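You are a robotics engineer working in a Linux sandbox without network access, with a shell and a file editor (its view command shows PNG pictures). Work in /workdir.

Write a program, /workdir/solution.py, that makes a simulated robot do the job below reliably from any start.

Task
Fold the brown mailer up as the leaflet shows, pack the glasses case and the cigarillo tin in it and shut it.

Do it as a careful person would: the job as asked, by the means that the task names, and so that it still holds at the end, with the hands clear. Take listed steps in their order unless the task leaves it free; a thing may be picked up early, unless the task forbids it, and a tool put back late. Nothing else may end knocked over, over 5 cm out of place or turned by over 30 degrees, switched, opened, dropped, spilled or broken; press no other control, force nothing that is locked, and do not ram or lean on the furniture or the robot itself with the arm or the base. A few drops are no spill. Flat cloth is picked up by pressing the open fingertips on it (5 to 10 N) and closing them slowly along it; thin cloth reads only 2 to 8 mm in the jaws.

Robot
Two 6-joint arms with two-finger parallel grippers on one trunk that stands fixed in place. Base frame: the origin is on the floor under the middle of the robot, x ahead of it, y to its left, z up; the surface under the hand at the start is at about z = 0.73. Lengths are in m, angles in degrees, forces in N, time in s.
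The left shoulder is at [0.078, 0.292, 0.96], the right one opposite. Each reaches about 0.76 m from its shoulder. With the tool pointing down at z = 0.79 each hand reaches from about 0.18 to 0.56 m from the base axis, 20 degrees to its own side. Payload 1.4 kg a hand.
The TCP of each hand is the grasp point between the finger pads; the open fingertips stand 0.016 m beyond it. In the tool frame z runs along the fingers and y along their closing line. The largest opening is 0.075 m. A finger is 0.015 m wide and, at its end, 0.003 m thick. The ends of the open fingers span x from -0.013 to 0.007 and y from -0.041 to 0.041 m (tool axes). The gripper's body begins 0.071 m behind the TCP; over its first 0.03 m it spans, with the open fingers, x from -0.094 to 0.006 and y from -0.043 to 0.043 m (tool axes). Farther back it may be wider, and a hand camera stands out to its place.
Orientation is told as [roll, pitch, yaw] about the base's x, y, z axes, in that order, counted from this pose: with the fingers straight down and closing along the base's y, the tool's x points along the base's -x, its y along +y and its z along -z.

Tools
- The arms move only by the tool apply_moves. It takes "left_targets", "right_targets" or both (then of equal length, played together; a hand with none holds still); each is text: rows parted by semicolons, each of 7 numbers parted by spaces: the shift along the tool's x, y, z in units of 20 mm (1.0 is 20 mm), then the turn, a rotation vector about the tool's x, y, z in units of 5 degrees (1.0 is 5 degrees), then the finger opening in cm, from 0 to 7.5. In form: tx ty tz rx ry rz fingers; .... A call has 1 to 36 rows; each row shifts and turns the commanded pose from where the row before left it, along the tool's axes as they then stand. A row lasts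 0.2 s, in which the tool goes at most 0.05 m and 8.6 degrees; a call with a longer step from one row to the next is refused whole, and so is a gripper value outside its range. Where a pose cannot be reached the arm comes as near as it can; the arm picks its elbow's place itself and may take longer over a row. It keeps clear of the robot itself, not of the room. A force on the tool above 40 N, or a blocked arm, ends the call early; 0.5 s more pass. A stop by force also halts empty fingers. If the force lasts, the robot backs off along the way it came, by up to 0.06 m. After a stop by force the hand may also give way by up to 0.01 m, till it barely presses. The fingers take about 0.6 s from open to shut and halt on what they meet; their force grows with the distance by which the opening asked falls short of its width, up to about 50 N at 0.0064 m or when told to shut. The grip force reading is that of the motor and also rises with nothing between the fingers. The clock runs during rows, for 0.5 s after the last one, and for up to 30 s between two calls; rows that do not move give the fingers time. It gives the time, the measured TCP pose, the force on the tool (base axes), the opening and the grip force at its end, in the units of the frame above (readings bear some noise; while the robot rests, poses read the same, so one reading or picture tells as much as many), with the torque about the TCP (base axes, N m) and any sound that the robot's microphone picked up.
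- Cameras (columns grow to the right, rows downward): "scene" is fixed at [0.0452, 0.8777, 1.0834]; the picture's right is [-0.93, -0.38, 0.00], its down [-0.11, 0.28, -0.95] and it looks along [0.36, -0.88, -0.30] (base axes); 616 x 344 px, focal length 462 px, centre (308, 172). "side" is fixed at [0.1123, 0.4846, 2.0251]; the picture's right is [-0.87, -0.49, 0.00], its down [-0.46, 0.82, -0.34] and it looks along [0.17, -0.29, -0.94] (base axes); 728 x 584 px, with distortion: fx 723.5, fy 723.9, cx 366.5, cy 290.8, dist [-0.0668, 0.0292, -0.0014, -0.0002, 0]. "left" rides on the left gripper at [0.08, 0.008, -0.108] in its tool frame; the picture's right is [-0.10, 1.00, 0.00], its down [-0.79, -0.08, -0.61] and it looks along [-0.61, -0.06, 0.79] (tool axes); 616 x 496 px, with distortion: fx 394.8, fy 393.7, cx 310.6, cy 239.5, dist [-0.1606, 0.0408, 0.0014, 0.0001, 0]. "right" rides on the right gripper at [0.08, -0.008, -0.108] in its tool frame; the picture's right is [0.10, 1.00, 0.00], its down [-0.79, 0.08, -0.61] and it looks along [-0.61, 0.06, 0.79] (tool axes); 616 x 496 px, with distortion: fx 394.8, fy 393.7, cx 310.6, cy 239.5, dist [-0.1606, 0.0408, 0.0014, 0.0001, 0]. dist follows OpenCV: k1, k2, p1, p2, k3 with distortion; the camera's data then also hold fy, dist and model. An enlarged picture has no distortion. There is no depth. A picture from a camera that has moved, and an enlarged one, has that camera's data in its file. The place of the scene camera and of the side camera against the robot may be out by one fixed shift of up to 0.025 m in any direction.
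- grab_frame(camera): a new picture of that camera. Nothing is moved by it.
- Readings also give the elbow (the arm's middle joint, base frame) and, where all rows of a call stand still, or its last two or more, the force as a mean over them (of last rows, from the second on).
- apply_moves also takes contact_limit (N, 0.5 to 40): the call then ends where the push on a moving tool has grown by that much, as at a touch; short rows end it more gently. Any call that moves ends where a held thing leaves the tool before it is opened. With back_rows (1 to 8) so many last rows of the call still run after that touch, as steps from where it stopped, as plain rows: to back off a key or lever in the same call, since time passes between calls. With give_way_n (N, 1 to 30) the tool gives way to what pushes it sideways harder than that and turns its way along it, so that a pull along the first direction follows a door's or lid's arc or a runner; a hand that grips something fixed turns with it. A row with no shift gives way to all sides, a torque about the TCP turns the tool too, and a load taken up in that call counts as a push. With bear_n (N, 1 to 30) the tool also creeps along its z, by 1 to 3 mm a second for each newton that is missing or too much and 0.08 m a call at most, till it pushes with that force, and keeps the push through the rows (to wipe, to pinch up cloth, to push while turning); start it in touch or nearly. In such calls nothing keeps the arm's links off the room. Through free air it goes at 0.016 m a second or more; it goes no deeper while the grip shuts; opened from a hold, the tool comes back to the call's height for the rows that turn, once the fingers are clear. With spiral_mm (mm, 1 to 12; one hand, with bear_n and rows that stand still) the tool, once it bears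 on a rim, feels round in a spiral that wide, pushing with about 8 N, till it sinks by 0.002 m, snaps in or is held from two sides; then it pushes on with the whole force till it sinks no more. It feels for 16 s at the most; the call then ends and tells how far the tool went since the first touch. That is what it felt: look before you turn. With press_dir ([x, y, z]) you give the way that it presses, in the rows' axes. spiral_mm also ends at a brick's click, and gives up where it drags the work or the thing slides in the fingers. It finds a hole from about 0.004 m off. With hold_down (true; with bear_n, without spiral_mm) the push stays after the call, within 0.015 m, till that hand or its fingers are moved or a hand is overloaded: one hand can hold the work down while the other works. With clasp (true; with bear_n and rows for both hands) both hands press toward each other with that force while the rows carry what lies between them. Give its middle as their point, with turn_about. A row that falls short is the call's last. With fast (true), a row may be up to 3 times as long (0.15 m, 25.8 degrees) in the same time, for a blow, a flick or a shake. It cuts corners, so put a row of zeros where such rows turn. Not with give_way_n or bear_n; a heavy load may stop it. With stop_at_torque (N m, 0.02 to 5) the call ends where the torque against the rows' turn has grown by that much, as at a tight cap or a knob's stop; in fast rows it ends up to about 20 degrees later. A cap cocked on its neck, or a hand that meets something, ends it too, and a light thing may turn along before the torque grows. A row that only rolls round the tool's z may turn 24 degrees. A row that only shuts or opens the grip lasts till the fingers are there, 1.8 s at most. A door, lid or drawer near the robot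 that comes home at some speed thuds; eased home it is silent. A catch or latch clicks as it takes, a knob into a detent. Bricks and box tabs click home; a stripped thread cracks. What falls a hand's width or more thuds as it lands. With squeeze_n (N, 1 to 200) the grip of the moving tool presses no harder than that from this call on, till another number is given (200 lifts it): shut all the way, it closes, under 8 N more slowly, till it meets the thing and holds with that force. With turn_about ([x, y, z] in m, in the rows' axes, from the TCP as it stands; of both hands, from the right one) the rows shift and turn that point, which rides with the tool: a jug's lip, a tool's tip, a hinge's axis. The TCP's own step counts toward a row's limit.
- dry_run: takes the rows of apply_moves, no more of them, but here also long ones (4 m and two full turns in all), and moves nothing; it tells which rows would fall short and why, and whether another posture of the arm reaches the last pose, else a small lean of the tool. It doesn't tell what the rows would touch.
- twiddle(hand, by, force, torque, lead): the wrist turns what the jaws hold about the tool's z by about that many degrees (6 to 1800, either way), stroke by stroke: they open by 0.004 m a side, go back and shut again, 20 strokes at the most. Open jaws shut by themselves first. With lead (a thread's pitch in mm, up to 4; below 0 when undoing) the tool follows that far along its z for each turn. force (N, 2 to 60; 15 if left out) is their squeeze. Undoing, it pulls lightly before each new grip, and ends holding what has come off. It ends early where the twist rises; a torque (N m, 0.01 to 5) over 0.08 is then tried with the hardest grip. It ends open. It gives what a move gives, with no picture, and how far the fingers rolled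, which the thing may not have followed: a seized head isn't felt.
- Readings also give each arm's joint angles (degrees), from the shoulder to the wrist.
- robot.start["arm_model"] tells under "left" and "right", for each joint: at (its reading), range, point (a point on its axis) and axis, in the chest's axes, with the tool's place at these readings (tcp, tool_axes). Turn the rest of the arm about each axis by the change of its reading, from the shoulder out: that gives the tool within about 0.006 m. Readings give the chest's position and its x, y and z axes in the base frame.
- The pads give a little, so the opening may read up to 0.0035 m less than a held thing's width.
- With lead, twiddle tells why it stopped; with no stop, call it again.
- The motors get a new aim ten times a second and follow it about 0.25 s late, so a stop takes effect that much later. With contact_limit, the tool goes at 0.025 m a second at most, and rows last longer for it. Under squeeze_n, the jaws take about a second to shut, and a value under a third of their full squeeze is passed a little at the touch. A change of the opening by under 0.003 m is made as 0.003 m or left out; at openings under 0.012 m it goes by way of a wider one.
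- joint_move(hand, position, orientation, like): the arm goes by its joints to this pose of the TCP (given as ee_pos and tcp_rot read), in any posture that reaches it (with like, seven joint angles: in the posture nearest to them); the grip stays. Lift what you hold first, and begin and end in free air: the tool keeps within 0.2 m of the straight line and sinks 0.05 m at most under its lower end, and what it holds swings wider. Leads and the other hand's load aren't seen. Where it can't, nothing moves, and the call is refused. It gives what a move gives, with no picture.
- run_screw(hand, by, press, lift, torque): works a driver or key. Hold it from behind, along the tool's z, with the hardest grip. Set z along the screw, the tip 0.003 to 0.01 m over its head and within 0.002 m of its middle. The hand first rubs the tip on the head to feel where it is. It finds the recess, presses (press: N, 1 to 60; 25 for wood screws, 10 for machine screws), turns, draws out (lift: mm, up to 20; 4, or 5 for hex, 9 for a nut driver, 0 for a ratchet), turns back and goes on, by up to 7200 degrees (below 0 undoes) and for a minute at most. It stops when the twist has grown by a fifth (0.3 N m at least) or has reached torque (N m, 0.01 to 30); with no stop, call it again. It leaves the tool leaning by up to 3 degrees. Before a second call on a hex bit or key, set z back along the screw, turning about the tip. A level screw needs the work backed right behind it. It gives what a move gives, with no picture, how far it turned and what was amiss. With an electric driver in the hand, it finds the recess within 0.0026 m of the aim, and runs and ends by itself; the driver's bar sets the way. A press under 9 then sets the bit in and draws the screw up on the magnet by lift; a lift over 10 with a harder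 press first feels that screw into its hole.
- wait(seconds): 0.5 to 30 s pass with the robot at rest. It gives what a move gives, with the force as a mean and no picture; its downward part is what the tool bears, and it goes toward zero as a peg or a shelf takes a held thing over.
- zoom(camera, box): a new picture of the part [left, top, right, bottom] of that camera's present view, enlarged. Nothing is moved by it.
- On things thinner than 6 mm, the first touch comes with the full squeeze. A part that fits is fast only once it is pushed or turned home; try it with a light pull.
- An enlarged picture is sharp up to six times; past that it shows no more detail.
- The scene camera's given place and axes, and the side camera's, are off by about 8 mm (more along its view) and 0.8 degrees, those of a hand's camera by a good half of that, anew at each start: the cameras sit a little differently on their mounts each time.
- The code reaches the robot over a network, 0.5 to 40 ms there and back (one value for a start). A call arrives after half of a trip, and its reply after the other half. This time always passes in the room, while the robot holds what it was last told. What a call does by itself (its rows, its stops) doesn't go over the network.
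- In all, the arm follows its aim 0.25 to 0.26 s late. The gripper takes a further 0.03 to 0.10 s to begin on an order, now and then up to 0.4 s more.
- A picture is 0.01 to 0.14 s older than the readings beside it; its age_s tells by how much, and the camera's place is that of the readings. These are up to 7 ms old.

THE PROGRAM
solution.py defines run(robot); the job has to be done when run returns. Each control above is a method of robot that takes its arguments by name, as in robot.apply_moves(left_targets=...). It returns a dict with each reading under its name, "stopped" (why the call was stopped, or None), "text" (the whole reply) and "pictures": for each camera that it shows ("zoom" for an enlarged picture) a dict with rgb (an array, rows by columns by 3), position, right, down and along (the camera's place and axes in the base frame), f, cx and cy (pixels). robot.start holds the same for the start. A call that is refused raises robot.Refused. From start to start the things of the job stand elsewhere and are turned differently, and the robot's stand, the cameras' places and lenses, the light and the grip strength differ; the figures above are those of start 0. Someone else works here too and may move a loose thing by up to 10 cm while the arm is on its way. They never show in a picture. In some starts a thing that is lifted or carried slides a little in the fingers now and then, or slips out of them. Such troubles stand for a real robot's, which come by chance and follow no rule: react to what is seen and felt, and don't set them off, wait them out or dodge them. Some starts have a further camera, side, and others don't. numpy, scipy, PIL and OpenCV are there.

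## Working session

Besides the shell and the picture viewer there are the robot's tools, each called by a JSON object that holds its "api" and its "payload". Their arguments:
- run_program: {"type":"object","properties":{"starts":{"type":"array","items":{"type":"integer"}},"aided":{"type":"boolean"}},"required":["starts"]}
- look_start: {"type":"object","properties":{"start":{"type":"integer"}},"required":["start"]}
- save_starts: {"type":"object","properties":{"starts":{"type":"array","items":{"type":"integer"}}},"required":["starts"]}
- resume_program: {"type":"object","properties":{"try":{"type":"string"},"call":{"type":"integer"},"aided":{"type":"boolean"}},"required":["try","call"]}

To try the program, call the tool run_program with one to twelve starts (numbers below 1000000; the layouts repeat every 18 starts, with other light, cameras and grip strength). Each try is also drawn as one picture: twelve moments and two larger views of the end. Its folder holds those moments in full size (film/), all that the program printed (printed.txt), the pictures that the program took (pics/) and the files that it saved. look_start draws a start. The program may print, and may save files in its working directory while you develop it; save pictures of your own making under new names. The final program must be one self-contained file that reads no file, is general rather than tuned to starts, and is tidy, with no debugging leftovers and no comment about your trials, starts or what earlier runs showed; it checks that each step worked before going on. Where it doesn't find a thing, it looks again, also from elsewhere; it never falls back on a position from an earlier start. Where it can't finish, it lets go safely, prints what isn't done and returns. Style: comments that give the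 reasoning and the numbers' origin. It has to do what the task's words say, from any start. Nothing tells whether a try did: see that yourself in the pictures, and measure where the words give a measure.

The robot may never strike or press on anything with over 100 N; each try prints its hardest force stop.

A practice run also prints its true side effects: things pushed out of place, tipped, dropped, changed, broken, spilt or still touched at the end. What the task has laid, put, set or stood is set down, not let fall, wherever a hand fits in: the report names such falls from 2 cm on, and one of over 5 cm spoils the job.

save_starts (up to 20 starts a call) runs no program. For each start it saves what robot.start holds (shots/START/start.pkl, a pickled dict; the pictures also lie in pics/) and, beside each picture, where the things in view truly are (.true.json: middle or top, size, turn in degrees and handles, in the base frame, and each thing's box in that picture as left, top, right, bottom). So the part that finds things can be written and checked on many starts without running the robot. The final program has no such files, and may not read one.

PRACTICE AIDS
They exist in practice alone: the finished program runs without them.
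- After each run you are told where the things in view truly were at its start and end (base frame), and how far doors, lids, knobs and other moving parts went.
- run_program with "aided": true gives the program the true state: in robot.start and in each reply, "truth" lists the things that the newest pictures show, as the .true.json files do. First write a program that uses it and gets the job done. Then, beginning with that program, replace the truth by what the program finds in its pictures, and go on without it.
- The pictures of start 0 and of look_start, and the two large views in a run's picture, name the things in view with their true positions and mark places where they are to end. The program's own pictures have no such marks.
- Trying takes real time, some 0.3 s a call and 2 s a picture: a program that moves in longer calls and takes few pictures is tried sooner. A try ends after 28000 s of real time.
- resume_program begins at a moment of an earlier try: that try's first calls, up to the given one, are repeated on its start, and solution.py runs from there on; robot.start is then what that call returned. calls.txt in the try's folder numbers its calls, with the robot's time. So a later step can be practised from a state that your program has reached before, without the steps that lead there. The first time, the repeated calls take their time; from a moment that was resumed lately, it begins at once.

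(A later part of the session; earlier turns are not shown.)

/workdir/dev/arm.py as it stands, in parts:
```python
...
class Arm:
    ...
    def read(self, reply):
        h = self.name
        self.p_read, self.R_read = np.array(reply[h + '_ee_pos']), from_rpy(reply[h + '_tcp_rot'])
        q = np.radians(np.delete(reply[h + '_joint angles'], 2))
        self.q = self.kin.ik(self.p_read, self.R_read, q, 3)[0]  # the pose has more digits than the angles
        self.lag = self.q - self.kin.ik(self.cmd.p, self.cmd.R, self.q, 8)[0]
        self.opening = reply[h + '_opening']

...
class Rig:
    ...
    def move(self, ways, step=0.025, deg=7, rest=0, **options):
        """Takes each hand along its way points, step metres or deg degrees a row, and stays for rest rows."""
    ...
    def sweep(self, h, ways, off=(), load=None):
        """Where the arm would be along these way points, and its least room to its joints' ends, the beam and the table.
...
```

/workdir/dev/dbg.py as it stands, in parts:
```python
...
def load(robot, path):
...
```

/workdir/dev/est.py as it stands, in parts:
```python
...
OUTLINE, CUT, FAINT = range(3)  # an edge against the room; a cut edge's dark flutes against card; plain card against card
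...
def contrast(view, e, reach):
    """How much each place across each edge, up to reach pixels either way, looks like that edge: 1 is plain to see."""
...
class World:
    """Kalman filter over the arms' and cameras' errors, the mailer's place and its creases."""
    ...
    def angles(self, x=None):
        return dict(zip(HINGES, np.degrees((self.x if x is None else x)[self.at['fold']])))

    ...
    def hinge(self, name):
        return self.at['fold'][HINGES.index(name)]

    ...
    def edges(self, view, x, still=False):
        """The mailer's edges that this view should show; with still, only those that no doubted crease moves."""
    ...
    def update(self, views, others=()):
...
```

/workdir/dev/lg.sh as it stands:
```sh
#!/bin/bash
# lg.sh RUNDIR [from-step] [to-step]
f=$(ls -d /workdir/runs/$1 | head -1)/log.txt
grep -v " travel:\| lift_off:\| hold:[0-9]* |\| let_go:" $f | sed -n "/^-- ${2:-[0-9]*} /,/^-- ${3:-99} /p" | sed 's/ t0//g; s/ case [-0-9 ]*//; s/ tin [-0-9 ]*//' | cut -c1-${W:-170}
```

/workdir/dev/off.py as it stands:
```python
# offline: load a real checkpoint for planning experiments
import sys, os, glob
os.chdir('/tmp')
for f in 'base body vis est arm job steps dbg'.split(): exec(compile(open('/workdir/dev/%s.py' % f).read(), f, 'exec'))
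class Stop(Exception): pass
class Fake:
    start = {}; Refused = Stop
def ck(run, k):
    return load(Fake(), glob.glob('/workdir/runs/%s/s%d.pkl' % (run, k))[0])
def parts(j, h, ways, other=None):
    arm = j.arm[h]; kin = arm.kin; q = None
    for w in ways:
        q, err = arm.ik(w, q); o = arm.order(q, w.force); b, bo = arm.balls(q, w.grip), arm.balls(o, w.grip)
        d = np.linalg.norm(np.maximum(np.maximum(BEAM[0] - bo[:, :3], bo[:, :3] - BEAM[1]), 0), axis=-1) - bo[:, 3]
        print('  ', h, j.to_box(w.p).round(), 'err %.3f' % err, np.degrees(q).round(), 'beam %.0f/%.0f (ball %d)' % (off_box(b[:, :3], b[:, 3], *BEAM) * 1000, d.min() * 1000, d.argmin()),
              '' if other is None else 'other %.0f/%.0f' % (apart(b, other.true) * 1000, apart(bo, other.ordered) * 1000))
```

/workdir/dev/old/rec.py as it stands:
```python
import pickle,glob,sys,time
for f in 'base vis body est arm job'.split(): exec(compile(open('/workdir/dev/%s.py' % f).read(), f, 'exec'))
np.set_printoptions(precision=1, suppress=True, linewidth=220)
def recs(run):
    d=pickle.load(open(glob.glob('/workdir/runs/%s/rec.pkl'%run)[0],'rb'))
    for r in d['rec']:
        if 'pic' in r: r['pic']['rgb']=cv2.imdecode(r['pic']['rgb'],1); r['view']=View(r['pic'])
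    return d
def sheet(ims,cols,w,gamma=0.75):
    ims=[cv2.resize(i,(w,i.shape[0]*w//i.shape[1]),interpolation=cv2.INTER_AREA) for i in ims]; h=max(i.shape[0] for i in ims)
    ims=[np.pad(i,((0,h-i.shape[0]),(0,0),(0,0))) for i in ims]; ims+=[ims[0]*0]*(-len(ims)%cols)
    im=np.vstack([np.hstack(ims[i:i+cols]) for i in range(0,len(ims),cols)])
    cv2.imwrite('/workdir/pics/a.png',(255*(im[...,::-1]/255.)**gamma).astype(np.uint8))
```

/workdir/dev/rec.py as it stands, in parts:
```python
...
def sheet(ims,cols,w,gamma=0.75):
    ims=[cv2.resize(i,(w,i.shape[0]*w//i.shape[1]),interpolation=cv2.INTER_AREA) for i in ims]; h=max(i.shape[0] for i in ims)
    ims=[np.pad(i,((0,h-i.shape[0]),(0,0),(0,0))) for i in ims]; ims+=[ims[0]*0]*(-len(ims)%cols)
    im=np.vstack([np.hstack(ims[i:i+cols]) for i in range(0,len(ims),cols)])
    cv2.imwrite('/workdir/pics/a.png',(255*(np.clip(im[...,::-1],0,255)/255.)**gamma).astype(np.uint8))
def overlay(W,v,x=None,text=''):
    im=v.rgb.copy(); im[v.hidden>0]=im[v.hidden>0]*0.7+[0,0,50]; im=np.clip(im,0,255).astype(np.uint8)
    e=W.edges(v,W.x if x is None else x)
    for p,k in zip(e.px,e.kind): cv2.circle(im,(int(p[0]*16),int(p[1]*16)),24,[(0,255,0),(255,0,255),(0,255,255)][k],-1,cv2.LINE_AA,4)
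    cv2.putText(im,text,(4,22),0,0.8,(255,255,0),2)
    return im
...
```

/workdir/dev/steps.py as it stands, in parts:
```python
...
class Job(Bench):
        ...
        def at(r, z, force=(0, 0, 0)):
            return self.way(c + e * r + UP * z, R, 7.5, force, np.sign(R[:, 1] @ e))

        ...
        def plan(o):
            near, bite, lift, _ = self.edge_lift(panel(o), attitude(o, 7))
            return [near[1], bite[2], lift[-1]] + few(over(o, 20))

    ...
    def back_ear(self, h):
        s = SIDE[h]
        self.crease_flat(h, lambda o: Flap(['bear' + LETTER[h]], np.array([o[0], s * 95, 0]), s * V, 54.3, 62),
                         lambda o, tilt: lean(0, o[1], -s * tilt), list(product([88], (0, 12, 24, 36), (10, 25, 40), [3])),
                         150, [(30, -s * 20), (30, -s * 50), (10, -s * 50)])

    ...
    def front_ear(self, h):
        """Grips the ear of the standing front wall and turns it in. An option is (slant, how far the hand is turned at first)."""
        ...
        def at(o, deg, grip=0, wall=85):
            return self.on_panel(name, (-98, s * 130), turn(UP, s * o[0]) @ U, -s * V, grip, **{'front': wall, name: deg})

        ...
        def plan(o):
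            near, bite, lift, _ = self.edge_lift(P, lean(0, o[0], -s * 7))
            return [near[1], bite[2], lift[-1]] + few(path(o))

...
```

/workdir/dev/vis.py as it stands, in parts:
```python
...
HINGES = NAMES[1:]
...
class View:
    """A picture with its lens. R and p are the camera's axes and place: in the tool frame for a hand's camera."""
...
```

View /workdir/pics/a.png

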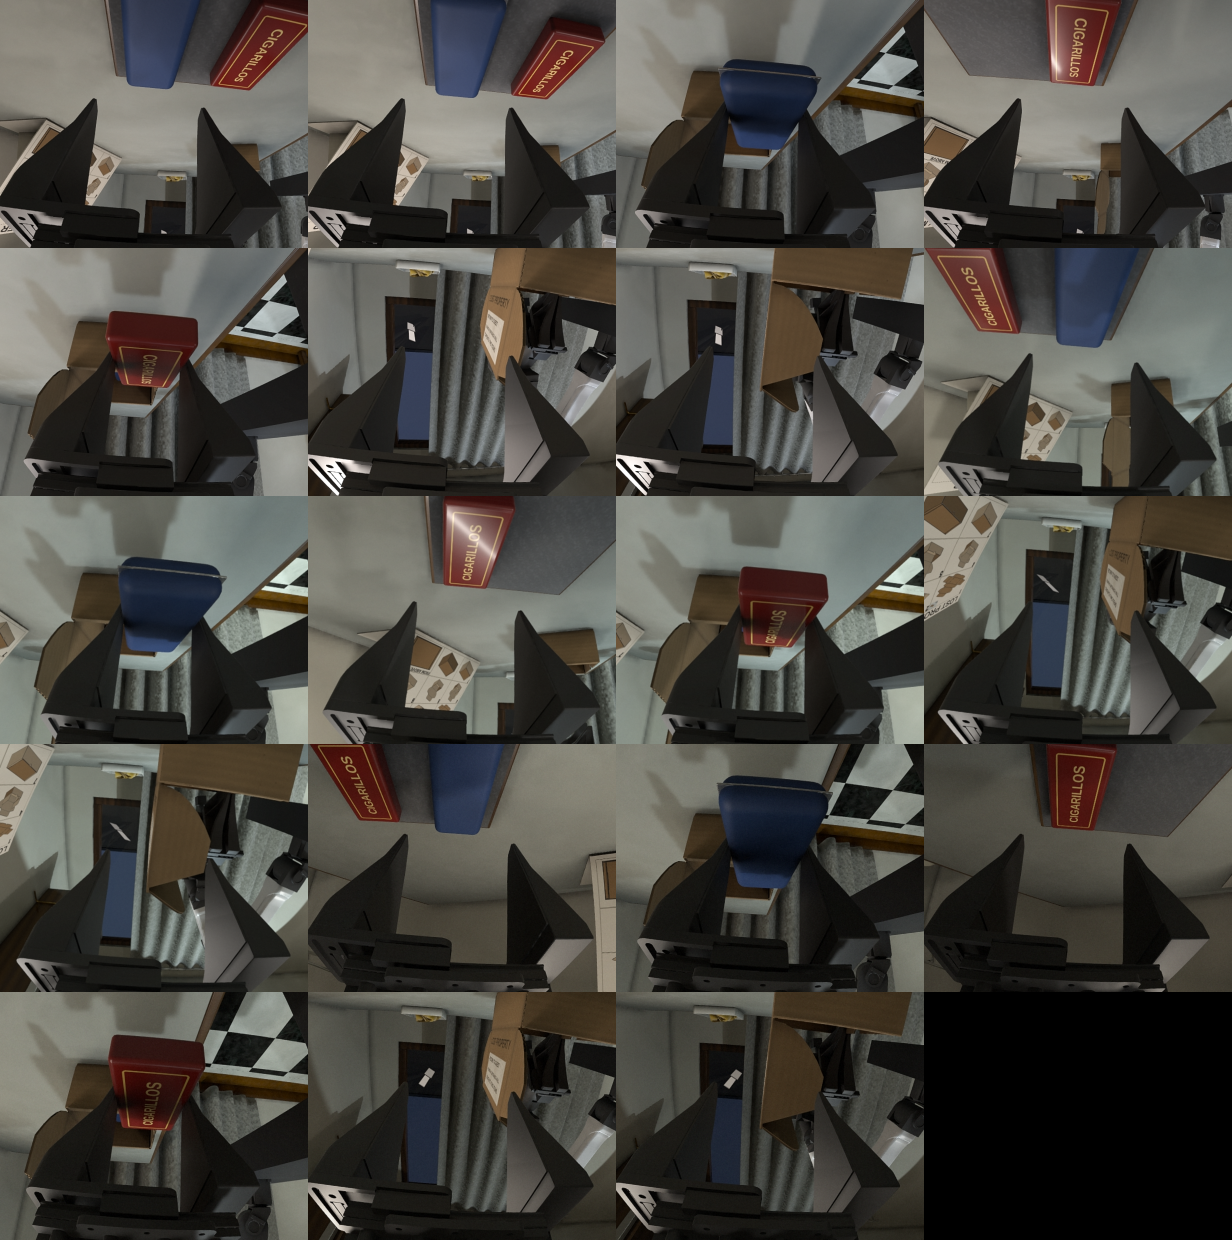

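```bash
cd /workdir && sed -n 1,306p dev/est.py
```

```text
# ---------------------------------------------------------------- the filter

OUTLINE, CUT, FAINT = range(3)  # an edge against the room; a cut edge's dark flutes against card; plain card against card
Edges = namedtuple('Edges', 'px normal kind weight panel at grad')
GRID = 0.004  # m per cell of the maps of the table, which span x from -0.2 to 1.1 and y from -0.7 to 0.9
CELLS = np.stack(np.meshgrid(np.arange(-0.2, 1.1, GRID), np.arange(-0.7, 0.9, GRID), TABLE, indexing='ij'), -1)[:, :, 0]


def cell(points):
    """(column, row) in those maps."""
    return ((np.asarray(points)[..., :2] - CELLS[0, 0, :2]) / GRID)[..., ::-1]


def contrast(view, e, reach):
    """How much each place across each edge, up to reach pixels either way, looks like that edge: 1 is plain to see."""
    s = np.arange(-reach - 2, reach + 3)
    across = e.px[:, None] + s[:, None] * e.normal[:, None]
    along = 1.5 * e.normal[:, None, ::-1] * [1, -1]

    def step(image):
        k = sum(sample(image, across + t * along) for t in (-1, 0, 1)) / 3
        return (k[:, :-4] + 1.5 * k[:, 1:-3] - 1.5 * k[:, 3:-1] - k[:, 4:]) / 2.5

    warm, light, kind = step(view.warm) / 0.11, step(view.light) / 0.25, e.kind[:, None]
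    return np.where(kind == OUTLINE, warm, np.where(kind == CUT, light, np.abs(light))) * view.sees(across[:, 2:-2])


class World:
    """Kalman filter over the arms' and cameras' errors, the mailer's place and its creases."""

    def __init__(self, kin):
        self.kin, self.at, self.x, spread = kin, {}, np.zeros(0), []
        deg = np.radians
        # Each arm: six joint offsets (the task's 2 to 6 degrees sit in the light wrist) and the sag of joints 2 to 5 per N m;
        # the shift of its base; what is left of its error at the present posture ('play'); its camera's shift and turn.
        blocks = [(h, deg([0] * 7 + [0.1, 0.85, 1]), deg([0.5, 0.5, 0.5, 3, 2.5, 2.5, 0.1, 0.15, 0.4, 0.4])) for h in HANDS]
        blocks += [(h + ' base', [0] * 3, [0.002] * 3) for h in HANDS]
        blocks += [(h + ' play', [0] * 6, deg([0.12, 0.15, 0.15, 0.25, 0.25, 0.3])) for h in HANDS]
        blocks += [(h + ' cam', [0] * 6, [0.004, 0.003, 0.005, *deg([0.5] * 3)]) for h in HANDS]
        blocks += [('scene', [0] * 6, [0.015] * 6), ('box', [0.4, 0.1, 0], [0.1] * 3), ('fold', [0] * 16, [1e-3] * 16)]
        for name, mean, sd in blocks:
            self.at[name] = np.arange(len(sd)) + len(self.x)
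            self.x, spread = np.r_[self.x, mean], np.r_[spread, sd]
        # Pointing down in front of its shoulder, a hand is only millimetres off: there the shift cancels the offsets.
        L = np.eye(len(self.x))
        for h in HANDS:
            p = np.array([0.35, 0.3 * SIDE[h], 0.9])
            L[np.ix_(self.at[h + ' base'], self.at[h][:6])] = -kin[h].jac(kin[h].ik(p, R0, kin[h].guess(p))[0])[2][:3]
        self.spread, self.P = spread, L * spread ** 2 @ L.T
        self.doubted, self.loose = [], np.ones(len(HINGES), bool)
        self.rng = np.random.default_rng(0)

    def basis(self, h, q):
        """Joint offsets per state variable; the sag counts from the torques of a middling posture."""
        tau = gravity_torque(self.kin[h], q) - [0, 8, 4.5, 0, 0, 0]
        B = np.zeros((6, len(self.x)))
        B[:, self.at[h]], B[:, self.at[h + ' play']] = np.hstack([np.eye(6), np.diag(tau)[:, 1:5]]), np.eye(6)
        return B

    def offset(self, h, q):
        return self.basis(h, q) @ self.x

    def shift(self, h):
        return self.x[self.at[h + ' base']]

    @property
    def pose(self):
        return self.x[self.at['box']]

    def frame(self, x=None):
        bx, by, heading = (self.x if x is None else x)[self.at['box']]
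        return rotmat(UP * heading), np.array([bx, by, TABLE])

    def angles(self, x=None):
        return dict(zip(HINGES, np.degrees((self.x if x is None else x)[self.at['fold']])))

    def panels(self, x=None, **folds):
        Rb, c = self.frame(x)
        Rs, ts = fold({**self.angles(x), **folds})
        return Rb @ Rs, ts @ Rb.T + c

    def off_card(self, b, only=NAMES, **folds):
        """The least distance from the balls b to these panels."""
        Rs, ts = self.panels(**folds)
        k = [NAMES.index(n) for n in only]
        return off_box(np.einsum('kji,nkj->nki', Rs[k], b[:, None, :3] - ts[k]), b[:, 3:], BOUNDS[0][k], BOUNDS[1][k])

    def reset(self, i, mean, sd):
        self.x[i], self.P[i, :], self.P[:, i] = mean, 0, 0
        self.P[i, i] = np.square(sd)

    def observe(self, i, value, sd):
        gain = self.P[:, i] @ np.linalg.inv(self.P[np.ix_(i, i)] + sd ** 2 * np.eye(len(i)))
        self.x, self.P = self.x + gain @ (value - self.x[i]), self.P - gain @ self.P[i]

    def hinge(self, name):
        return self.at['fold'][HINGES.index(name)]

    def expect(self, sd, **folds):
        """These creases should now stand so, give or take sd; from 5 degrees on, the next update searches their whole range."""
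        for name, deg in folds.items():
            self.reset(self.hinge(name), np.radians(deg), np.radians(sd))
        self.doubted = self.doubted + [name for name in folds if sd >= 5]

    def lock(self, *names):
        """These creases are held square from now on."""
        self.expect(0.1, **dict.fromkeys(names, 90))
        self.loose[[HINGES.index(n) for n in names]] = False

    def drift(self, mm):
        """The mailer may have slid by so much (and turned as much, 0.17 m out), and what stands may have given a little."""
        box, folds = self.at['box'], self.at['fold']
        self.P[box, box] += (mm / 1000 / np.array([1, 1, 0.17])) ** 2
        off_table = (np.abs(self.x[folds]) > 0.05) @ CARRIES[:, 1:]
        self.P[folds, folds] += off_table * self.loose * np.radians(0.3 * min(mm, 4)) ** 2

    def camera(self, view, x):
        """The camera's axes and place, and its twist (shift, turn) per state variable."""
        name, A = view.name, np.zeros((6, len(x)))
        if name not in HANDS:
            d, A[:, self.at[name]] = x[self.at[name]], np.eye(6)
            return rotmat(d[3:]) @ view.R, view.p + d[:3], A
        B = self.basis(name, view.q)
        p, R, pts, axs = self.kin[name].fk(view.q + view.bend + B @ x)
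        # The camera's turn is taken about the fingertips, so that their place in its picture tells its shift alone.
        cam, tips = x[self.at[name + ' cam']], APEX * [1, 0, 1]
        D = rotmat(cam[3:])
        stalk = R @ D @ (view.p + cam[:3] - tips)
        eye = p + R @ tips + stalk
        A = np.vstack([np.cross(axs, eye - pts).T, axs.T]) @ B
        A[:, self.at[name + ' cam']] = np.block([[R, np.cross(R.T, stalk).T], [0 * R, R]])
        A[:3, self.at[name + ' base']] = np.eye(3)
        return R @ D @ view.R, eye + x[self.at[name + ' base']], A

    def edges(self, view, x, still=False):
        """The mailer's edges that this view should show; with still, only those that no doubted crease moves."""
        Rc, eye, _ = self.camera(view, x)
        Rs, ts = self.panels(x)
        i = EDGE_PANEL
        along = np.einsum('nij,nj->ni', Rs[i], EDGE_ALONG)
        out = np.cross(along, Rs[i, :, 2])
        face = Rs[:, :, 2] * np.sign(np.sum(Rs[:, :, 2] * (eye - ts), 1))[:, None]
        at = np.einsum('nij,nj->ni', Rs[i], EDGE_AT) + ts[i] + HALF * face[i] + 0.001 * out * ~EDGE_CUT[:, None]
        C = (at - eye) @ Rc
        px = view.pix(C)
        keep = (C[:, 2] > 0.03) & (np.abs(C[:, :2]).max(1) < C[:, 2]) & view.sees(px)
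        if still:
            keep &= ~CARRIES[[HINGES.index(n) for n in self.doubted]].any(0)[i]
        i, along, out, at, C, px, cut = [a[keep] for a in (i, along, out, at, C, px, EDGE_CUT)]
        grad = np.stack([(view.pix(C + 1e-5 * Rc[k]) - px) / 1e-5 for k in range(3)], -1)
        t = np.einsum('nij,nj->ni', grad, along)
        normal = t[:, ::-1] * [1, -1] / (np.linalg.norm(t, axis=1)[:, None] + 1e-9)
        normal *= np.where(np.einsum('ni,nij,nj->n', normal, grad, out) < 0, -1, 1)[:, None]
        beside = at + normal @ Rc[:, :2].T * np.maximum(0.003, 3 * C[:, 2:] / view.f[0])
        others = np.arange(len(NAMES)) != i[:, None]
        covered = ((crossings(Rs, ts, eye, at) < -0.003) & others).any(1)
        backed = (np.isfinite(crossings(Rs, ts, eye, beside)) & others).any(1)
        flutes = np.einsum('ni,nij,nj->n', normal, grad, face[i]) * -2 * HALF  # width of the cut face in pixels
        kind = np.where(backed, np.where(flutes > 1.5, CUT, FAINT), OUTLINE)
        # Points less than 5 pixels apart tell the same thing twice.
        weight = np.minimum(np.linalg.norm(t, axis=1) * 0.004 / 5, 1) * np.where(kind == FAINT, 0.4, 1)
        keep = ~covered & (cut | ~backed)
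        return Edges(*[a[keep] for a in (px, normal, kind, weight, i, at, grad)])

    def jacobian(self, view, x, e, g):
        """Change per state variable of the edges' pixels along some direction, g being that change per metre."""
        _, eye, A = self.camera(view, x)
        Rs, ts = self.panels(x)
        J = -np.hstack([g, np.cross(e.at - eye, g)]) @ A
        J[:, self.at['box']] = np.column_stack([g[:, :2], np.cross(e.at - self.frame(x)[1], g)[:, 2]])
        moment = np.cross(e.at, g)
        for k, name in enumerate(HINGES):
            axis, pivot = Rs[k + 1] @ PANELS[name].axis, Rs[k + 1] @ PANELS[name].at + ts[k + 1]
            J[:, self.at['fold'][k]] = CARRIES[k, e.panel] * (moment @ axis - g @ np.cross(axis, pivot))
        return J

    def rough(self, view, x, P):
        """Of thousands of states drawn round x, narrowing down on the best, the one whose outline fits the view best."""
        e = self.edges(view, x, still=True)
        k = np.nonzero(e.kind == OUTLINE)[0]
        if len(k) < 15:
            return x
        e = Edges(*[a[k[::1 + len(k) // 200]] for a in e])
        J = np.stack([self.jacobian(view, x, e, e.grad[:, c]) for c in (0, 1)], -1).transpose(1, 0, 2)
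        L = np.linalg.cholesky(P + 1e-14 * np.eye(len(x)))
        J = np.tensordot(L.T, J, 1)
        width, best = np.sqrt(np.mean(np.sum(J ** 2, 0))), np.zeros((1, len(x)))
        for scale in (1.4, 0.7, 0.35, 0.18, 0.09):
            blur = np.clip(0.25 * scale * width, 1.5, 12)
            slope = np.dstack(np.gradient(cv2.GaussianBlur(view.warm, (0, 0), blur))[::-1]) * (view.hidden == 0)[..., None]
            z = np.vstack([best, np.repeat(best, 1500 // len(best), 0)])
            z[len(best):] += scale * self.rng.normal(size=z[len(best):].shape)
            step = -np.sum(sample(slope, e.px + np.tensordot(z, J, 1), cv2.BORDER_CONSTANT) * e.normal, 2) * blur * 2.5
            best = z[np.argsort(-np.minimum(step / 0.2, 1) @ e.weight)[:30]]
        seen = J.reshape(len(x), -1)
        return x + L @ np.linalg.solve(seen @ seen.T + 50 * np.eye(len(x)), seen @ (best[0] @ seen))

    def fit(self, views, x, prior, P, reaches, still=False):
        """Gauss-Newton from x: each edge point is drawn to the likeliest edge within reach pixels, strays counting less."""
        Pi = np.linalg.inv(P)
        H = Pi
        for reach in reaches:
            rows = [np.zeros((0, len(x) + 2))]
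            for view in views:
                e = self.edges(view, x, still)
                if len(e.px):
                    c, s, n = contrast(view, e, reach), np.arange(-reach, reach + 1), np.arange(len(e.px))
                    j = np.clip((c * np.exp(-0.5 * (s / reach) ** 2)).argmax(1), 1, 2 * reach - 1)
                    left, peak, right = c[n, j - 1], c[n, j], c[n, j + 1]
                    d = s[j] + np.clip(0.5 * (left - right) / np.minimum(left - 2 * peak + right, -1e-6), -1, 1)
                    J = self.jacobian(view, x, e, np.einsum('ni,nij->nj', e.normal, e.grad))
                    # The model is good to 0.5 mm, the picture to 0.7 pixels; neighbours share their errors (the 8).
                    sd = np.maximum(np.hypot(0.7, 0.0005 * np.linalg.norm(e.grad[:, 0], axis=1)), reach / 4)
                    rows.append(np.column_stack([J / sd[:, None], d / sd, e.weight / 8])[peak > 0.36])
            rows = np.vstack(rows)
            J, d, dx = rows[:, :-2], rows[:, -2], np.zeros(len(x))
            for _ in range(4):
                w = rows[:, -1] / (1 + (d - J @ dx) ** 2 / 2) ** 2
                H = J.T @ (J * w[:, None]) + Pi
                dx = np.linalg.solve(H, J.T @ (w * d) - Pi @ (x - prior))
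            x = x + dx
        P = np.linalg.inv(H)
        return x, (P + P.T) / 2

    def score(self, view, x, reach=2):
        """What the view says for state x: each edge point counts for it if it is there, and against it if not."""
        e = self.edges(view, x)
        if not len(e.px):
            return 0.0
        return e.weight @ (np.clip(contrast(view, e, reach).max(1), 0, 1) - np.where(e.kind == FAINT, 0.3, 0.45))

    def match(self, views):
        """The share of the mailer's outline that is found where these views should show it."""
        due, found = 10, 0
        for view in views:
            e = self.edges(view, self.x)
            if len(e.px):
                w = e.weight * (e.kind == OUTLINE)
                due, found = due + w.sum(), found + w @ (contrast(view, e, 3).max(1) > 0.36)
        return found / due

    def scan(self, views, x):
        """x with each doubted crease at the angle that fits best, and its score; far from x's angle takes good evidence."""
        expected, total = x, 0
        for span in (180, 12)[:min(len(self.doubted), 2)]:
            for i in map(self.hinge, self.doubted):
                angles = np.radians(np.linspace(-42, 130, 70))
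                angles = np.r_[x[i], angles[np.abs(angles - x[i]) < np.radians(span)]]
                trials = np.tile(x, (len(angles), 1))
                trials[:, i] = angles
                odd = np.minimum(0.5 * (trials - expected) ** 2 / np.diag(self.P), 6).sum(1)
                scores = [sum(self.score(v, t, 3) for v in views) for t in trials] - odd
                x, total = trials[scores.argmax()], scores.max()
        return x, total

    def update(self, views, others=()):
        for view in views:
            if view.name in HANDS:
                play = self.at[view.name + ' play']
                self.reset(play, 0, np.hypot(self.spread[play], 0.5 * view.bend))
        x, P = self.x, self.P
        for view in views:  # first the panels that have not moved, view by view
            fits = [self.fit([view], start, x, P, (10, 6, 4), still=True) for start in (x, self.rough(view, x, P))]
            x, P = max(fits, key=lambda f: self.score(view, f[0]) - 0.5 * (f[0] - x) @ np.linalg.solve(P, f[0] - x))
        starts = np.tile(x, (1 + len(others), 1))
        for start, folds in zip(starts[1:], others):
            start[[self.hinge(n) for n in folds]] = np.radians(list(folds.values()))
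        x = max((self.scan(views, start) for start in starts), key=lambda found: found[1])[0]
        for i in map(self.hinge, self.doubted):  # a crease that was found far off is not drawn back
            self.x[i] = np.clip(self.x[i], x[i] - np.sqrt(self.P[i, i]), x[i] + np.sqrt(self.P[i, i]))
        self.x, self.P = self.fit(views, x, self.x, self.P, (6, 4, 3))
        self.doubted = []

    def from_above(self, view, image):
        """The image laid on the table's map, 0 where the view shows nothing."""
        Rc, eye, _ = self.camera(view, self.x)
        C = (CELLS - eye) @ Rc
        px = view.pix(C)
        return sample(image.astype(np.float32), px) * view.sees(px) * (np.abs(C[..., :2]).max(2) < C[..., 2])

    def shadow(self, eye, x):
        """The cells of the map that the mailer covers, as seen from the eye."""
        image = np.zeros(CELLS.shape[:2], np.float32)
        for R, t, p in zip(*self.panels(x), PANELS.values()):
            d = p.outline @ R[:, :2].T + t - eye
            corners = cell(eye + d * (TABLE - eye[2]) / np.minimum(d[:, 2:], -0.02))
            cv2.fillPoly(image, [np.round(corners).astype(np.int32)], 1)
        return image

    def locate(self, views):
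        """Searches the whole table for the mailer as it is folded: card within its outline and none for 3 cm round it."""
        maps = [(self.from_above(v, v.card()), self.camera(v, self.x)[1]) for v in views]
        x, best, half = self.x.copy(), (-np.inf, None), int(0.36 / GRID)
        middle = np.round(cell(self.pose)).astype(int).tolist()
        for heading in np.radians(np.arange(-180, 180, 5)):
            x[self.at['box'][2]], total = heading, 0
            for seen, eye in maps:
                card = cv2.getRectSubPix(self.shadow(eye, x), (2 * half + 1,) * 2, middle)
                fits = cv2.filter2D(seen, -1, 2 * card - cv2.dilate(card, np.ones((15, 15))), borderType=cv2.BORDER_CONSTANT)
                total = total + cv2.GaussianBlur(fits, (0, 0), 0.012 / GRID)  # the views disagree by some centimetres
            best = max(best, (total.max(), (*CELLS.reshape(-1, 3)[total.argmax(), :2], heading)))
        self.reset(self.at['box'], best[1], (0.02, 0.02, 0.07))
        for view in sorted(views, key=lambda v: -self.edges(v, self.x).weight.sum()):
            self.update([view])
```

```bash
cd /workdir && ls dev/old | tr '\n' ' '; grep -l "looks.pkl" dev/*.py dev/old/* /tmp/*.py 2>/dev/null; grep -n "class View" -A38 dev/vis.py
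```

```text
an1.py an2.py apex.py arm.py arm_046.py arm_old.py base.py base_old.py body.py dbg.py dbg_old.py e1.py e10.py e11.py e12.py e13.py e14.py e15.py e16.py e17.py e18.py e19.py e2.py e20.py e21.py e22.py e23.py e24.py e25.py e26.py e3.py e4.py e5.py e6.py e7.py e8.py e9.py est.py feas.py fitclear.py job.py job_046.py lay.py loc.py map.py pnp.py rec.py rect.py rect2.py sheet.py sim.py steps.py t2.py t3.py t4.py t5.py t6.py t7.py vis.py dev/dbg.py
102:class View:
103-    """A picture with its lens. R and p are the camera's axes and place: in the tool frame for a hand's camera."""
104-
105-    def __init__(self, name, pic):
106-        self.name = name
107-        u, _, vt = np.linalg.svd(np.array([pic['right'], pic['down'], pic['along']], float).T)
108-        self.R, self.p = u @ vt, np.array(pic['position'], float)
109-        self.f = np.array([pic['f'], pic.get('fy', pic['f'])], float)
110-        self.c = np.array([pic['cx'], pic['cy']]) - 0.5
111-        self.dist = np.array(pic.get('dist', np.zeros(5)), float)
112-        self.size = np.array(pic['rgb'].shape[1::-1])
113-        self.rgb = cv2.GaussianBlur(pic['rgb'].astype(np.float32), (0, 0), 0.7)
114-        red, _, blue = cv2.split(self.rgb)
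115-        # The brown card is about 0.25 warmer than the grey table, in light and in shade; the 25 damps dark grain.
116-        self.warm = (red - blue) / (red + blue + 25)
117-        self.light = np.log(self.rgb.mean(2) + 12)
118-        self.hidden = np.zeros(self.warm.shape, np.uint8)
119-        self.q = self.bend = None
120-
121-    def pix(self, C):
122-        """Pixels of points in the camera's frame."""
123-        x, y = np.moveaxis(C[..., :2] / np.maximum(C[..., 2:], 1e-3), -1, 0)
124-        r2 = np.minimum(x * x + y * y, 1.6)
125-        k1, k2, p1, p2, k3 = self.dist
126-        g = 1 + r2 * (k1 + r2 * (k2 + r2 * k3))
127-        d = [x * g + 2 * p1 * x * y + p2 * (r2 + 2 * x * x), y * g + p1 * (r2 + 2 * y * y) + 2 * p2 * x * y]
128-        return np.clip(np.stack(d, -1) * self.f + self.c, -5000, 5000)
129-
130-    def rays(self, px):
131-        """Directions, in the camera's frame, of these pixels."""
132-        K = np.array([[self.f[0], 0, self.c[0]], [0, self.f[1], self.c[1]], [0, 0, 1]])
133-        px = np.asarray(px, float).reshape(-1, 1, 2)
134-        xy = cv2.undistortPointsIter(px, K, self.dist, None, None, (3, 20, 1e-6))[:, 0]
135-        return np.column_stack([xy, np.ones(len(xy))])
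136-
137-    def sees(self, px):
138-        inside = (px > 5).all(-1) & (px < self.size - 6).all(-1)
139-        col, row = np.moveaxis(np.clip(px, 0, self.size - 1).astype(int), -1, 0)
140-        return inside & (self.hidden[row, col] == 0)
```

```bash
cd /workdir/dev && cat > looks.py <<'E'
# offline replay of recorded looks
exec(open('/workdir/dev/rec.py').read())
import json
def records(run):
    d=glob.glob('/workdir/runs/%s/'%run)[0]; f=open(d+'looks.pkl','rb'); out=[]
    while True:
        try: r=pickle.load(f)
        except EOFError: break
        r['dir']=d; out.append(r)
    return out
def views_of(r):
    vs=[]
    for s in r['views']:
        names=sorted(glob.glob(r['dir']+'pics/*.png')); names=[n for n in names if not n.split('/')[-1].startswith('000')]
        n=names[s['n']-1]
        pic=json.load(open(n[:-3]+'json')); pic['rgb']=cv2.imread(n)[...,::-1]
        v=View(s['name'],pic); vars(v).update(s); v.hidden=cv2.imdecode(s['hidden'],0); vs.append(v)
    return vs
def world_of(r,which='pre'):
    kin={}
    for h,d in pickle.load(open(r['dir']+'kin.pkl','rb')).items(): kin[h]=object.__new__(Kin); vars(kin[h]).update(d)
    W=World(kin); W.x,W.P=[a.copy() for a in r[which][:2]]; W.doubted=list(r['pre'][2]) if which=='pre' else []
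    return W
def true_x(W,r):
    x=W.x.copy(); x[W.at['box']]=r['box']
    for n,a in r['folds'].items():
        if n in HINGES: x[W.hinge(n)]=np.radians(a)
    return x
def find(run,call): return [r for r in records(run) if '#%d '%call in r['where']][0]
E
cat > /tmp/l1.py <<'E'
exec(open('/workdir/dev/looks.py').read())
r=find(sys.argv[1],int(sys.argv[2])); W=world_of(r); vs=views_of(r)[-3:]; print(r['where'],r['args'],r['folds'])
print(W.angles(), W.pose, r['box'])
sheet([overlay(W,v,x) for x in (W.x,true_x(W,r)) for v in vs],3,420)
E
python3 /tmp/l1.py 054_start0 261 | sed 's/np.float64//g' | cut -c1-700
```

```text
398.7 #261 back_wall:1485 2.0s (8, 5, {'back': (18.55486348716745)}, ()) {'innerR': 8.0, 'topR': 54.0, 'outerR': 45.4, 'bearR': 89.2, 'back': 20.1, 'front': 86.1, 'wingR': -0.0, 'fearR': 85.4, 'outerL': 24.0, 'bearL': 88.1, 'lid': 0.0, 'topL': 36.6, 'innerL': 6.5, 'fearL': 85.1, 'wingL': 0.0, 'flap': -0.0}
{'front': (86.6086972550409), 'back': (18.55486348716745), 'lid': (0.288598236250132), 'flap': (0.27527088283390544), 'fearL': (86.14182725727102), 'bearL': (86.5735382430059), 'outerL': (23.521638228758103), 'topL': (37.465639552212025), 'innerL': (10.240547135755556), 'wingL': (-0.11409079863716938), 'fearR': (86.36307269949154), 'bearR': (87.6694875964575), 'outerR': (48.39446683220723), 'topR': (55.346112061634784), 'innerR': (9.891822993753074), 'wingR': (-0.0172988388469786)} [0.4 0.2 0. ] [0.4 0.2 0. ]
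```

View /workdir/pics/a.png

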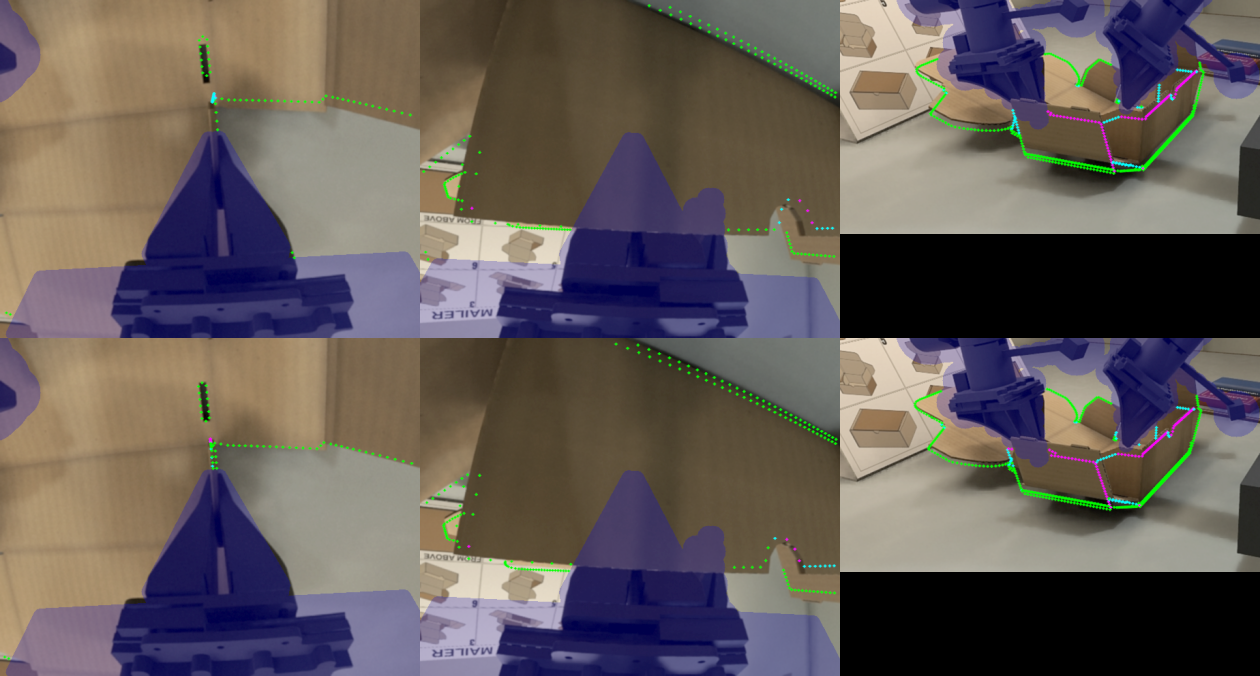

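```bash
cd /workdir/dev && cat > /tmp/l2.py <<'E'
exec(open('/workdir/dev/looks.py').read())
def per(W,vs):
    out=[]
    for v in vs:
        e=W.edges(v,W.x)
        if not len(e.px): out.append('-'); continue
        w=e.weight*(e.kind==OUTLINE); c=contrast(v,e,3).max(1)
        out.append('%.0f/%.0f (c%.2f)'%(w@(c>0.36),w.sum(),np.median(c[e.kind==OUTLINE]) if w.any() else 0))
    return ' '.join(out)
for r in records(sys.argv[1]):
    if r['kind']!='look': continue
    n=int(r['where'].split('#')[1].split()[0])
    if n<int(sys.argv[2]) or n>int(sys.argv[3]): continue
    W=world_of(r,'post'); vs=views_of(r)[-3:]; print(r['where'],per(W,vs), W.x[W.at['scene']]*[1000,1000,1000,57,57,57])
E
python3 /tmp/l2.py 054_start0 20 280 | awk 'NR%3==1 || NR>22'
cat > /tmp/l3.py <<'E'
exec(open('/workdir/dev/looks.py').read())
r=find('054_start0',261); W=world_of(r); vs=views_of(r)[-3:]
v=vs[2]; a=overlay(W,v,true_x(W,r)); w=np.clip(v.warm*600+60,0,255)[...,None]*np.ones(3)
sheet([a,w],2,616)
E
python3 /tmp/l3.py
```

```text
 42.9 #26 hold:1190 0.4s 119/122 (c1.02) 141/162 (c1.00) 220/297 (c1.11) [  5.1  15.1 -10.9   0.7  -0.2  -0. ]
 75.9 #52 crease_flat:1375 1.1s 154/155 (c1.03) 156/179 (c1.00) 218/289 (c1.12) [  6.8  15.3 -11.3   0.7  -0.1  -0.2]
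104.8 #74 hold:1190 0.4s 136/139 (c1.02) 143/155 (c1.01) 286/301 (c1.14) [  6.5  15.1 -10.5   0.7  -0.1  -0.1]
140.1 #97 crease_flat:1375 3.0s 79/80 (c0.96) 147/174 (c1.03) 273/280 (c1.19) [  6.7  15.7 -10.1   0.7  -0.   -0.2]
175.4 #115 front_ear:1421 0.4s 141/158 (c1.00) 141/153 (c1.02) 254/264 (c1.24) [ 6.3 16.1 -9.9  0.7 -0.  -0.1]
209.0 #134 raise_edge:1315 0.4s 111/119 (c1.07) 220/224 (c1.02) 141/145 (c1.26) [  6.   16.1 -10.    0.7  -0.   -0.1]
243.7 #157 hold:1190 0.4s 118/122 (c1.01) 141/156 (c1.05) 281/291 (c1.14) [ 6.  16.1 -9.9  0.8 -0.  -0.1]
277.0 #183 crease_flat:1375 1.2s 128/150 (c1.00) 134/138 (c1.04) 276/281 (c1.16) [ 6.2 16.  -9.7  0.8  0.  -0.1]
283.1 #188 hold:1190 0.5s 160/172 (c1.00) 151/154 (c1.04) 302/307 (c1.16) [ 6.3 15.9 -9.7  0.8  0.  -0.1]
290.9 #193 front_ear:1421 0.5s 124/144 (c1.02) 167/171 (c1.06) 275/281 (c1.16) [ 6.4 15.9 -9.7  0.8  0.  -0.1]
312.0 #201 front_ear:1431 1.3s 125/143 (c1.01) 217/233 (c1.05) 275/279 (c1.15) [ 6.5 16.  -9.7  0.8  0.  -0.1]
318.3 #206 hold:1190 0.4s 208/222 (c1.02) 223/235 (c1.04) 277/281 (c1.15) [ 6.6 16.  -9.6  0.8  0.  -0.1]
325.4 #212 raise_edge:1315 0.4s 230/238 (c0.99) 101/107 (c1.09) 261/266 (c1.14) [ 6.7 16.1 -9.6  0.8 -0.  -0.1]
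337.7 #224 raise_edge:1325 1.2s 225/233 (c1.01) 134/143 (c1.06) 264/271 (c1.14) [ 6.6 16.  -9.6  0.8 -0.  -0.1]
356.7 #232 side_up:1457 2.3s 220/229 (c1.04) 256/259 (c1.07) 265/281 (c1.15) [ 6.6 15.9 -9.6  0.8 -0.  -0.1]
369.1 #238 hold:1190 0.5s 189/213 (c1.06) 95/130 (c0.96) 281/282 (c1.20) [ 6.8 16.  -9.6  0.8 -0.  -0.1]
375.8 #243 back_wall:1474 0.4s 132/146 (c1.00) 65/120 (c0.68) 246/247 (c1.16) [ 7.  16.1 -9.6  0.8 -0.  -0.1]
386.1 #250 back_wall:1494 1.1s 100/117 (c0.88) 52/102 (c0.36) 226/240 (c1.12) [ 7.  16.2 -9.5  0.8 -0.  -0.1]
398.7 #261 back_wall:1485 2.0s 16/54 (c0.05) 41/132 (c0.14) 81/247 (c0.10) [ 7.  16.2 -9.5  0.8 -0.  -0.1]
429.9 #279 drag:1269 0.7s 35/154 (c0.07) 52/82 (c0.80) 122/313 (c0.17) [ 7.1 16.3 -9.5  0.8 -0.  -0.1]
```

View /workdir/pics/a.png

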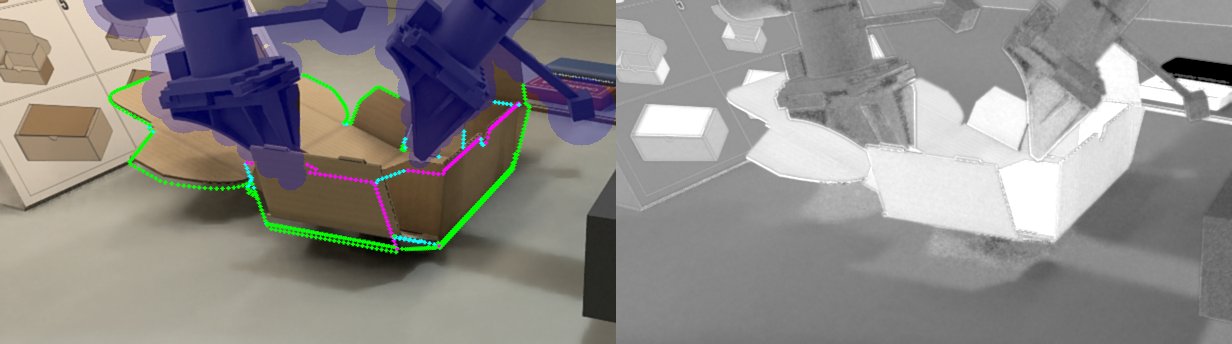

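```bash
cd /workdir
cat > /tmp/o2.py <<'E'
exec(open('/workdir/dev/off.py').read())
j=ck('054_start9',6); print(j.world.pose*[1000,1000,57], j.place*[1000,1000,57])
def pair(h,options,plan,spots,*a,**k):
    for o in options: print(o, '%.0f %.0f'%(j.sweep(h,plan(o)).spare*1000, j.sweep(h,plan(o),('front','fearL','fearR')).spare*1000),end='; ')
    print(); parts(j,h,plan(options[0])); raise Stop
j.pair=pair
try: j.back_ear('right')
except Stop: pass
j=ck('054_start9',7); print(j.world.angles()['fearR'],j.world.angles()['front'])
def pair(h,options,plan,spots,*a,**k):
    for o in options: print(np.round(o), '%.0f'%(j.sweep(h,plan(o)).spare*1000),end='; ')
    print(); parts(j,h,plan(options[17])); raise Stop
j.pair=pair
try: j.front_ear('right')
except Stop: pass
E
python3 /tmp/o2.py; for s in 0 2 3 5 8 9 13; do grep -A12 "^-- [67] " runs/054_start$s/log.txt | grep option | sed 's/np.float64//' | tr '\n' ' '; grep "slide:" runs/054_start$s/log.txt | head -1 | grep -o "box [-0-9 ]*"; done
```

```text
[380.4 241.6   1.5] [375. 240.   1.]
(88, 0, 10, 3) -1076 -1076; (88, 0, 25, 3) -1076 -1076; (88, 0, 40, 3) -1076 -1076; (88, 12, 10, 3) -1038 -1038; (88, 12, 25, 3) -1038 -1038; (88, 12, 40, 3) -1038 -1038; (88, 24, 10, 3) -1020 -1020; (88, 24, 25, 3) -1020 -1020; (88, 24, 40, 3) -1020 -1020; (88, 36, 10, 3) -1011 -1011; (88, 36, 25, 3) 42 -16; (88, 36, 40, 3) 42 -16; 
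   right [  88. -120.   28.] err 0.076 [40. 93.  2. 81. 85. 39.] beam 38/39 (ball 58) 
   right [  88. -114.   20.] err 0.079 [41. 93.  2. 80. 85. 39.] beam 35/37 (ball 58) 
   right [ 88. -95.  62.] err 0.094 [42. 89.  2. 83. 85. 41.] beam 44/44 (ball 58) 
   right [  88. -132.   25.] err 0.061 [39. 93.  2. 79. 82. 38.] beam 38/40 (ball 58) 
   right [  88. -114.   51.] err 0.073 [40. 90.  2. 81. 82. 39.] beam 43/44 (ball 58) 
   right [ 88. -86.  62.] err 0.091 [42. 90.  2. 81. 82. 41.] beam 44/45 (ball 58) 
   right [ 88. -66.  59.] err 0.104 [43. 90.  2. 80. 83. 42.] beam 42/43 (ball 58) 
   right [ 88. -47.  42.] err 0.114 [44. 92.  2. 79. 83. 44.] beam 37/37 (ball 58) 
-12.976400757838679 90.54637970899455
[  0. -13.] -1131; [-15. -13.] -1125; [ 15. -13.] -1140; [-30. -13.] -1125; [ 30. -13.] -1181; [0. 7.] -1053; [-15.   7.] -1043; [15.  7.] -1070; [-30.   7.] -1039; [30.  7.] -1119; [ 0. 22.] -1034; [-15.  22.] -1055; [15. 22.] -1015; [-30.  22.] -1086; [30. 22.] -1081; [ 0. 37.] -1034; [-15.  37.] -1055; [15. 37.] 11; [-30.  37.] -1086; [30. 37.] -1022; [ 0. 49.] -1034; [-15.  49.] -1055; [15. 49.] 29; [-30.  49.] -1086; [30. 49.] 20; [ 0. 59.] -1034; [-15.  59.] -1055; [15. 59.] 29; [-30.  59.] -1008; [30. 59.] 15; 
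   right [ -54. -121.   44.] err 0.000 [ 55.  66.  49.  70. 104. 108.] beam 86/84 (ball 42) 
   right [ -36. -115.   59.] err 0.000 [ 56.  64.  50.  63. 109.  89.] beam 71/67 (ball 42) 
   right [-30. -89.  60.] err 0.000 [ 57.  68.  42.  56. 105.  44.] beam 59/49 (ball 42) 
   right [-48. -64.  58.] err 0.000 [60. 71. 37. 54. 93. -6.] beam 87/88 (ball 42) 
   option (88, 24, 25, 3)    option (15, (39.97604611060476)) box 354 223 -3 
   option (88, 12, 10, 3)    option (15, (49.45373210649914)) box 354 170 -9 
   option (88, 24, 10, 3)    option (15, (37.234853157638796)) box 387 172 -3 
   option (88, 24, 10, 3)    option (15, (44.99150503038237)) box 385 170 -1 
   option (88, 12, 25, 3)    option (15, (46.08645020703989)) box 382 169 -2 
   option (88, 36, 25, 3)    option (15, (49.023599242161325)) box 374 241 1 
   option (88, 12, 25, 3)    option (15, (49.753281120421235)) box 382 172 -2 
```

```bash
cd /workdir && W=175 dev/lg.sh 054_start3 9 | grep -v "back_wall:147[67]" | head -40; grep -A40 "^-- 8" runs/054_start3/log.txt | grep "side_up:145[45]" | tail -2 | cut -c1-120
```

```text
-- 9 raise the back wall and roll the right side #227
   hold right [ -6. -11.   5.] [ 22. -23.  -9.]
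363.4 #233 hold:1190 0.4s LOOK m0.92 box [-0.1  1.   0.6]  
   option -4
370.3 #238 back_wall:1474 0.4s LOOK m0.88 box [0.  0.7 0.5]  
377.1 #241 back_wall:1489 | back=50 box 385 174 -1 | l [51 98 36] e[-10 3 -10] g2 F[4 0 -7]
379.1 #242 back_wall:1493 | back=15 | l [79 96 44] e[2 1 1] g30 F[0 -1 2]
379.1 #245 back_wall:1494 1.0s LOOK m0.82 box [-0.   1.   0.2]  
   option -12
388.4 #248 back_wall:1489 | back=73 box 382 176 1 | l [33 97 33] e[-13 2 -11] g2 F[5 0 -2]
391.0 #249 back_wall:1493 | back=26 | l [63 96 45] e[0 1 0] g30 F[-2 0 1]
391.0 #252 back_wall:1494 1.0s LOOK m0.80 box [-0.1  1.   0.1]  
   option -12
400.2 #255 back_wall:1489 | back=85 box 380 177 2 | l [27 96 29] e[-11 1 -10] g2 F[5 0 0]
402.6 #256 back_wall:1493 | back=33 | l [53 95 43] e[-2 0 -2] g30 F[-2 -1 1]
402.6 #259 back_wall:1494 1.0s LOOK m0.83 box [0.1 1.2 0.5]  
   option -20
411.9 #262 back_wall:1489 | back=91 box 379 178 3 | l [27 95 29] e[-6 0 -7] g2 F[5 0 6]
412.8 #263 back_wall:1497 | back=88 | l [29 96 30] e[-6 1 -7] g2 F[1 -1 4]
416.2 #267 back_wall:1499 0.9s LOOK m0.93 box [0.5 0.5 0.5] topL+3 
   best (15, 40)
421.5 #271 roll:1539 0.4s LOOK m0.91 box [0.  0.4 0.3] topL+3 
429.4 #272 roll:1540 | innerR=61 topR=99 outerR=90 fearR=90 bearR=90 box 379 182 3 | r [19 -80 32] e[-10 8 -1] g24 F[-4 1 8]
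431.6 #273 roll:1543 | innerR=80 topR=86 outerR=89 box 380 182 4 t1 | r [22 -83 34] e[-10 12 -1] g19 F[-1 3 -1]
433.5 #274 roll:1543 | innerR=83 topR=84 box 381 182 4 t1 | r [22 -84 34] e[-9 11 -1] g18 F[-2 -1 -1]
435.5 #275 roll:1543 | innerR=89 topR=80 box 381 181 5 t1 | r [24 -85 34] e[-8 10 -1] g17 F[-1 3 -1]
438.4 #280 roll:1553 4.9s LOOK m0.83 box [ 0.  -0.1  0.7] topL+4 outerR+3 
438.4 #280 TROUBLE the tabs did not click
449.6 #287 recover:1799 11.6s LOOK m0.93 box [-0.  -0.3  0.8] topL+4 
449.6 #287 TROUBLE there is no room for both arms
466.5 #294 recover:1799 13.2s LOOK m0.91 box [-0.7  2.   0.3] topL+3 bearR-3 
466.5 #294 TROUBLE there is no room for both arms
484.6 #301 recover:1799 13.2s LOOK m0.92 box [-0.8  2.3  0.4] bearR-3 
Not done: raise the back wall and roll the right side (there is no room for both arms).
END 510 s
347.3 #223 side_up:1454 | innerR=16 topR=97 outerR=88 fearR=89 | r [-5 -32 63] e[0 0 0] g30 F[0 1 3] l [9 32 3] e[-5 1 -
351.1 #224 side_up:1455 | innerR=5 topR=52 outerR=47 fearR=86 | r [-2 -107 170] e[3 1 0] g30 F[0 1 -1] l [9 32 3] e[-5 1
```

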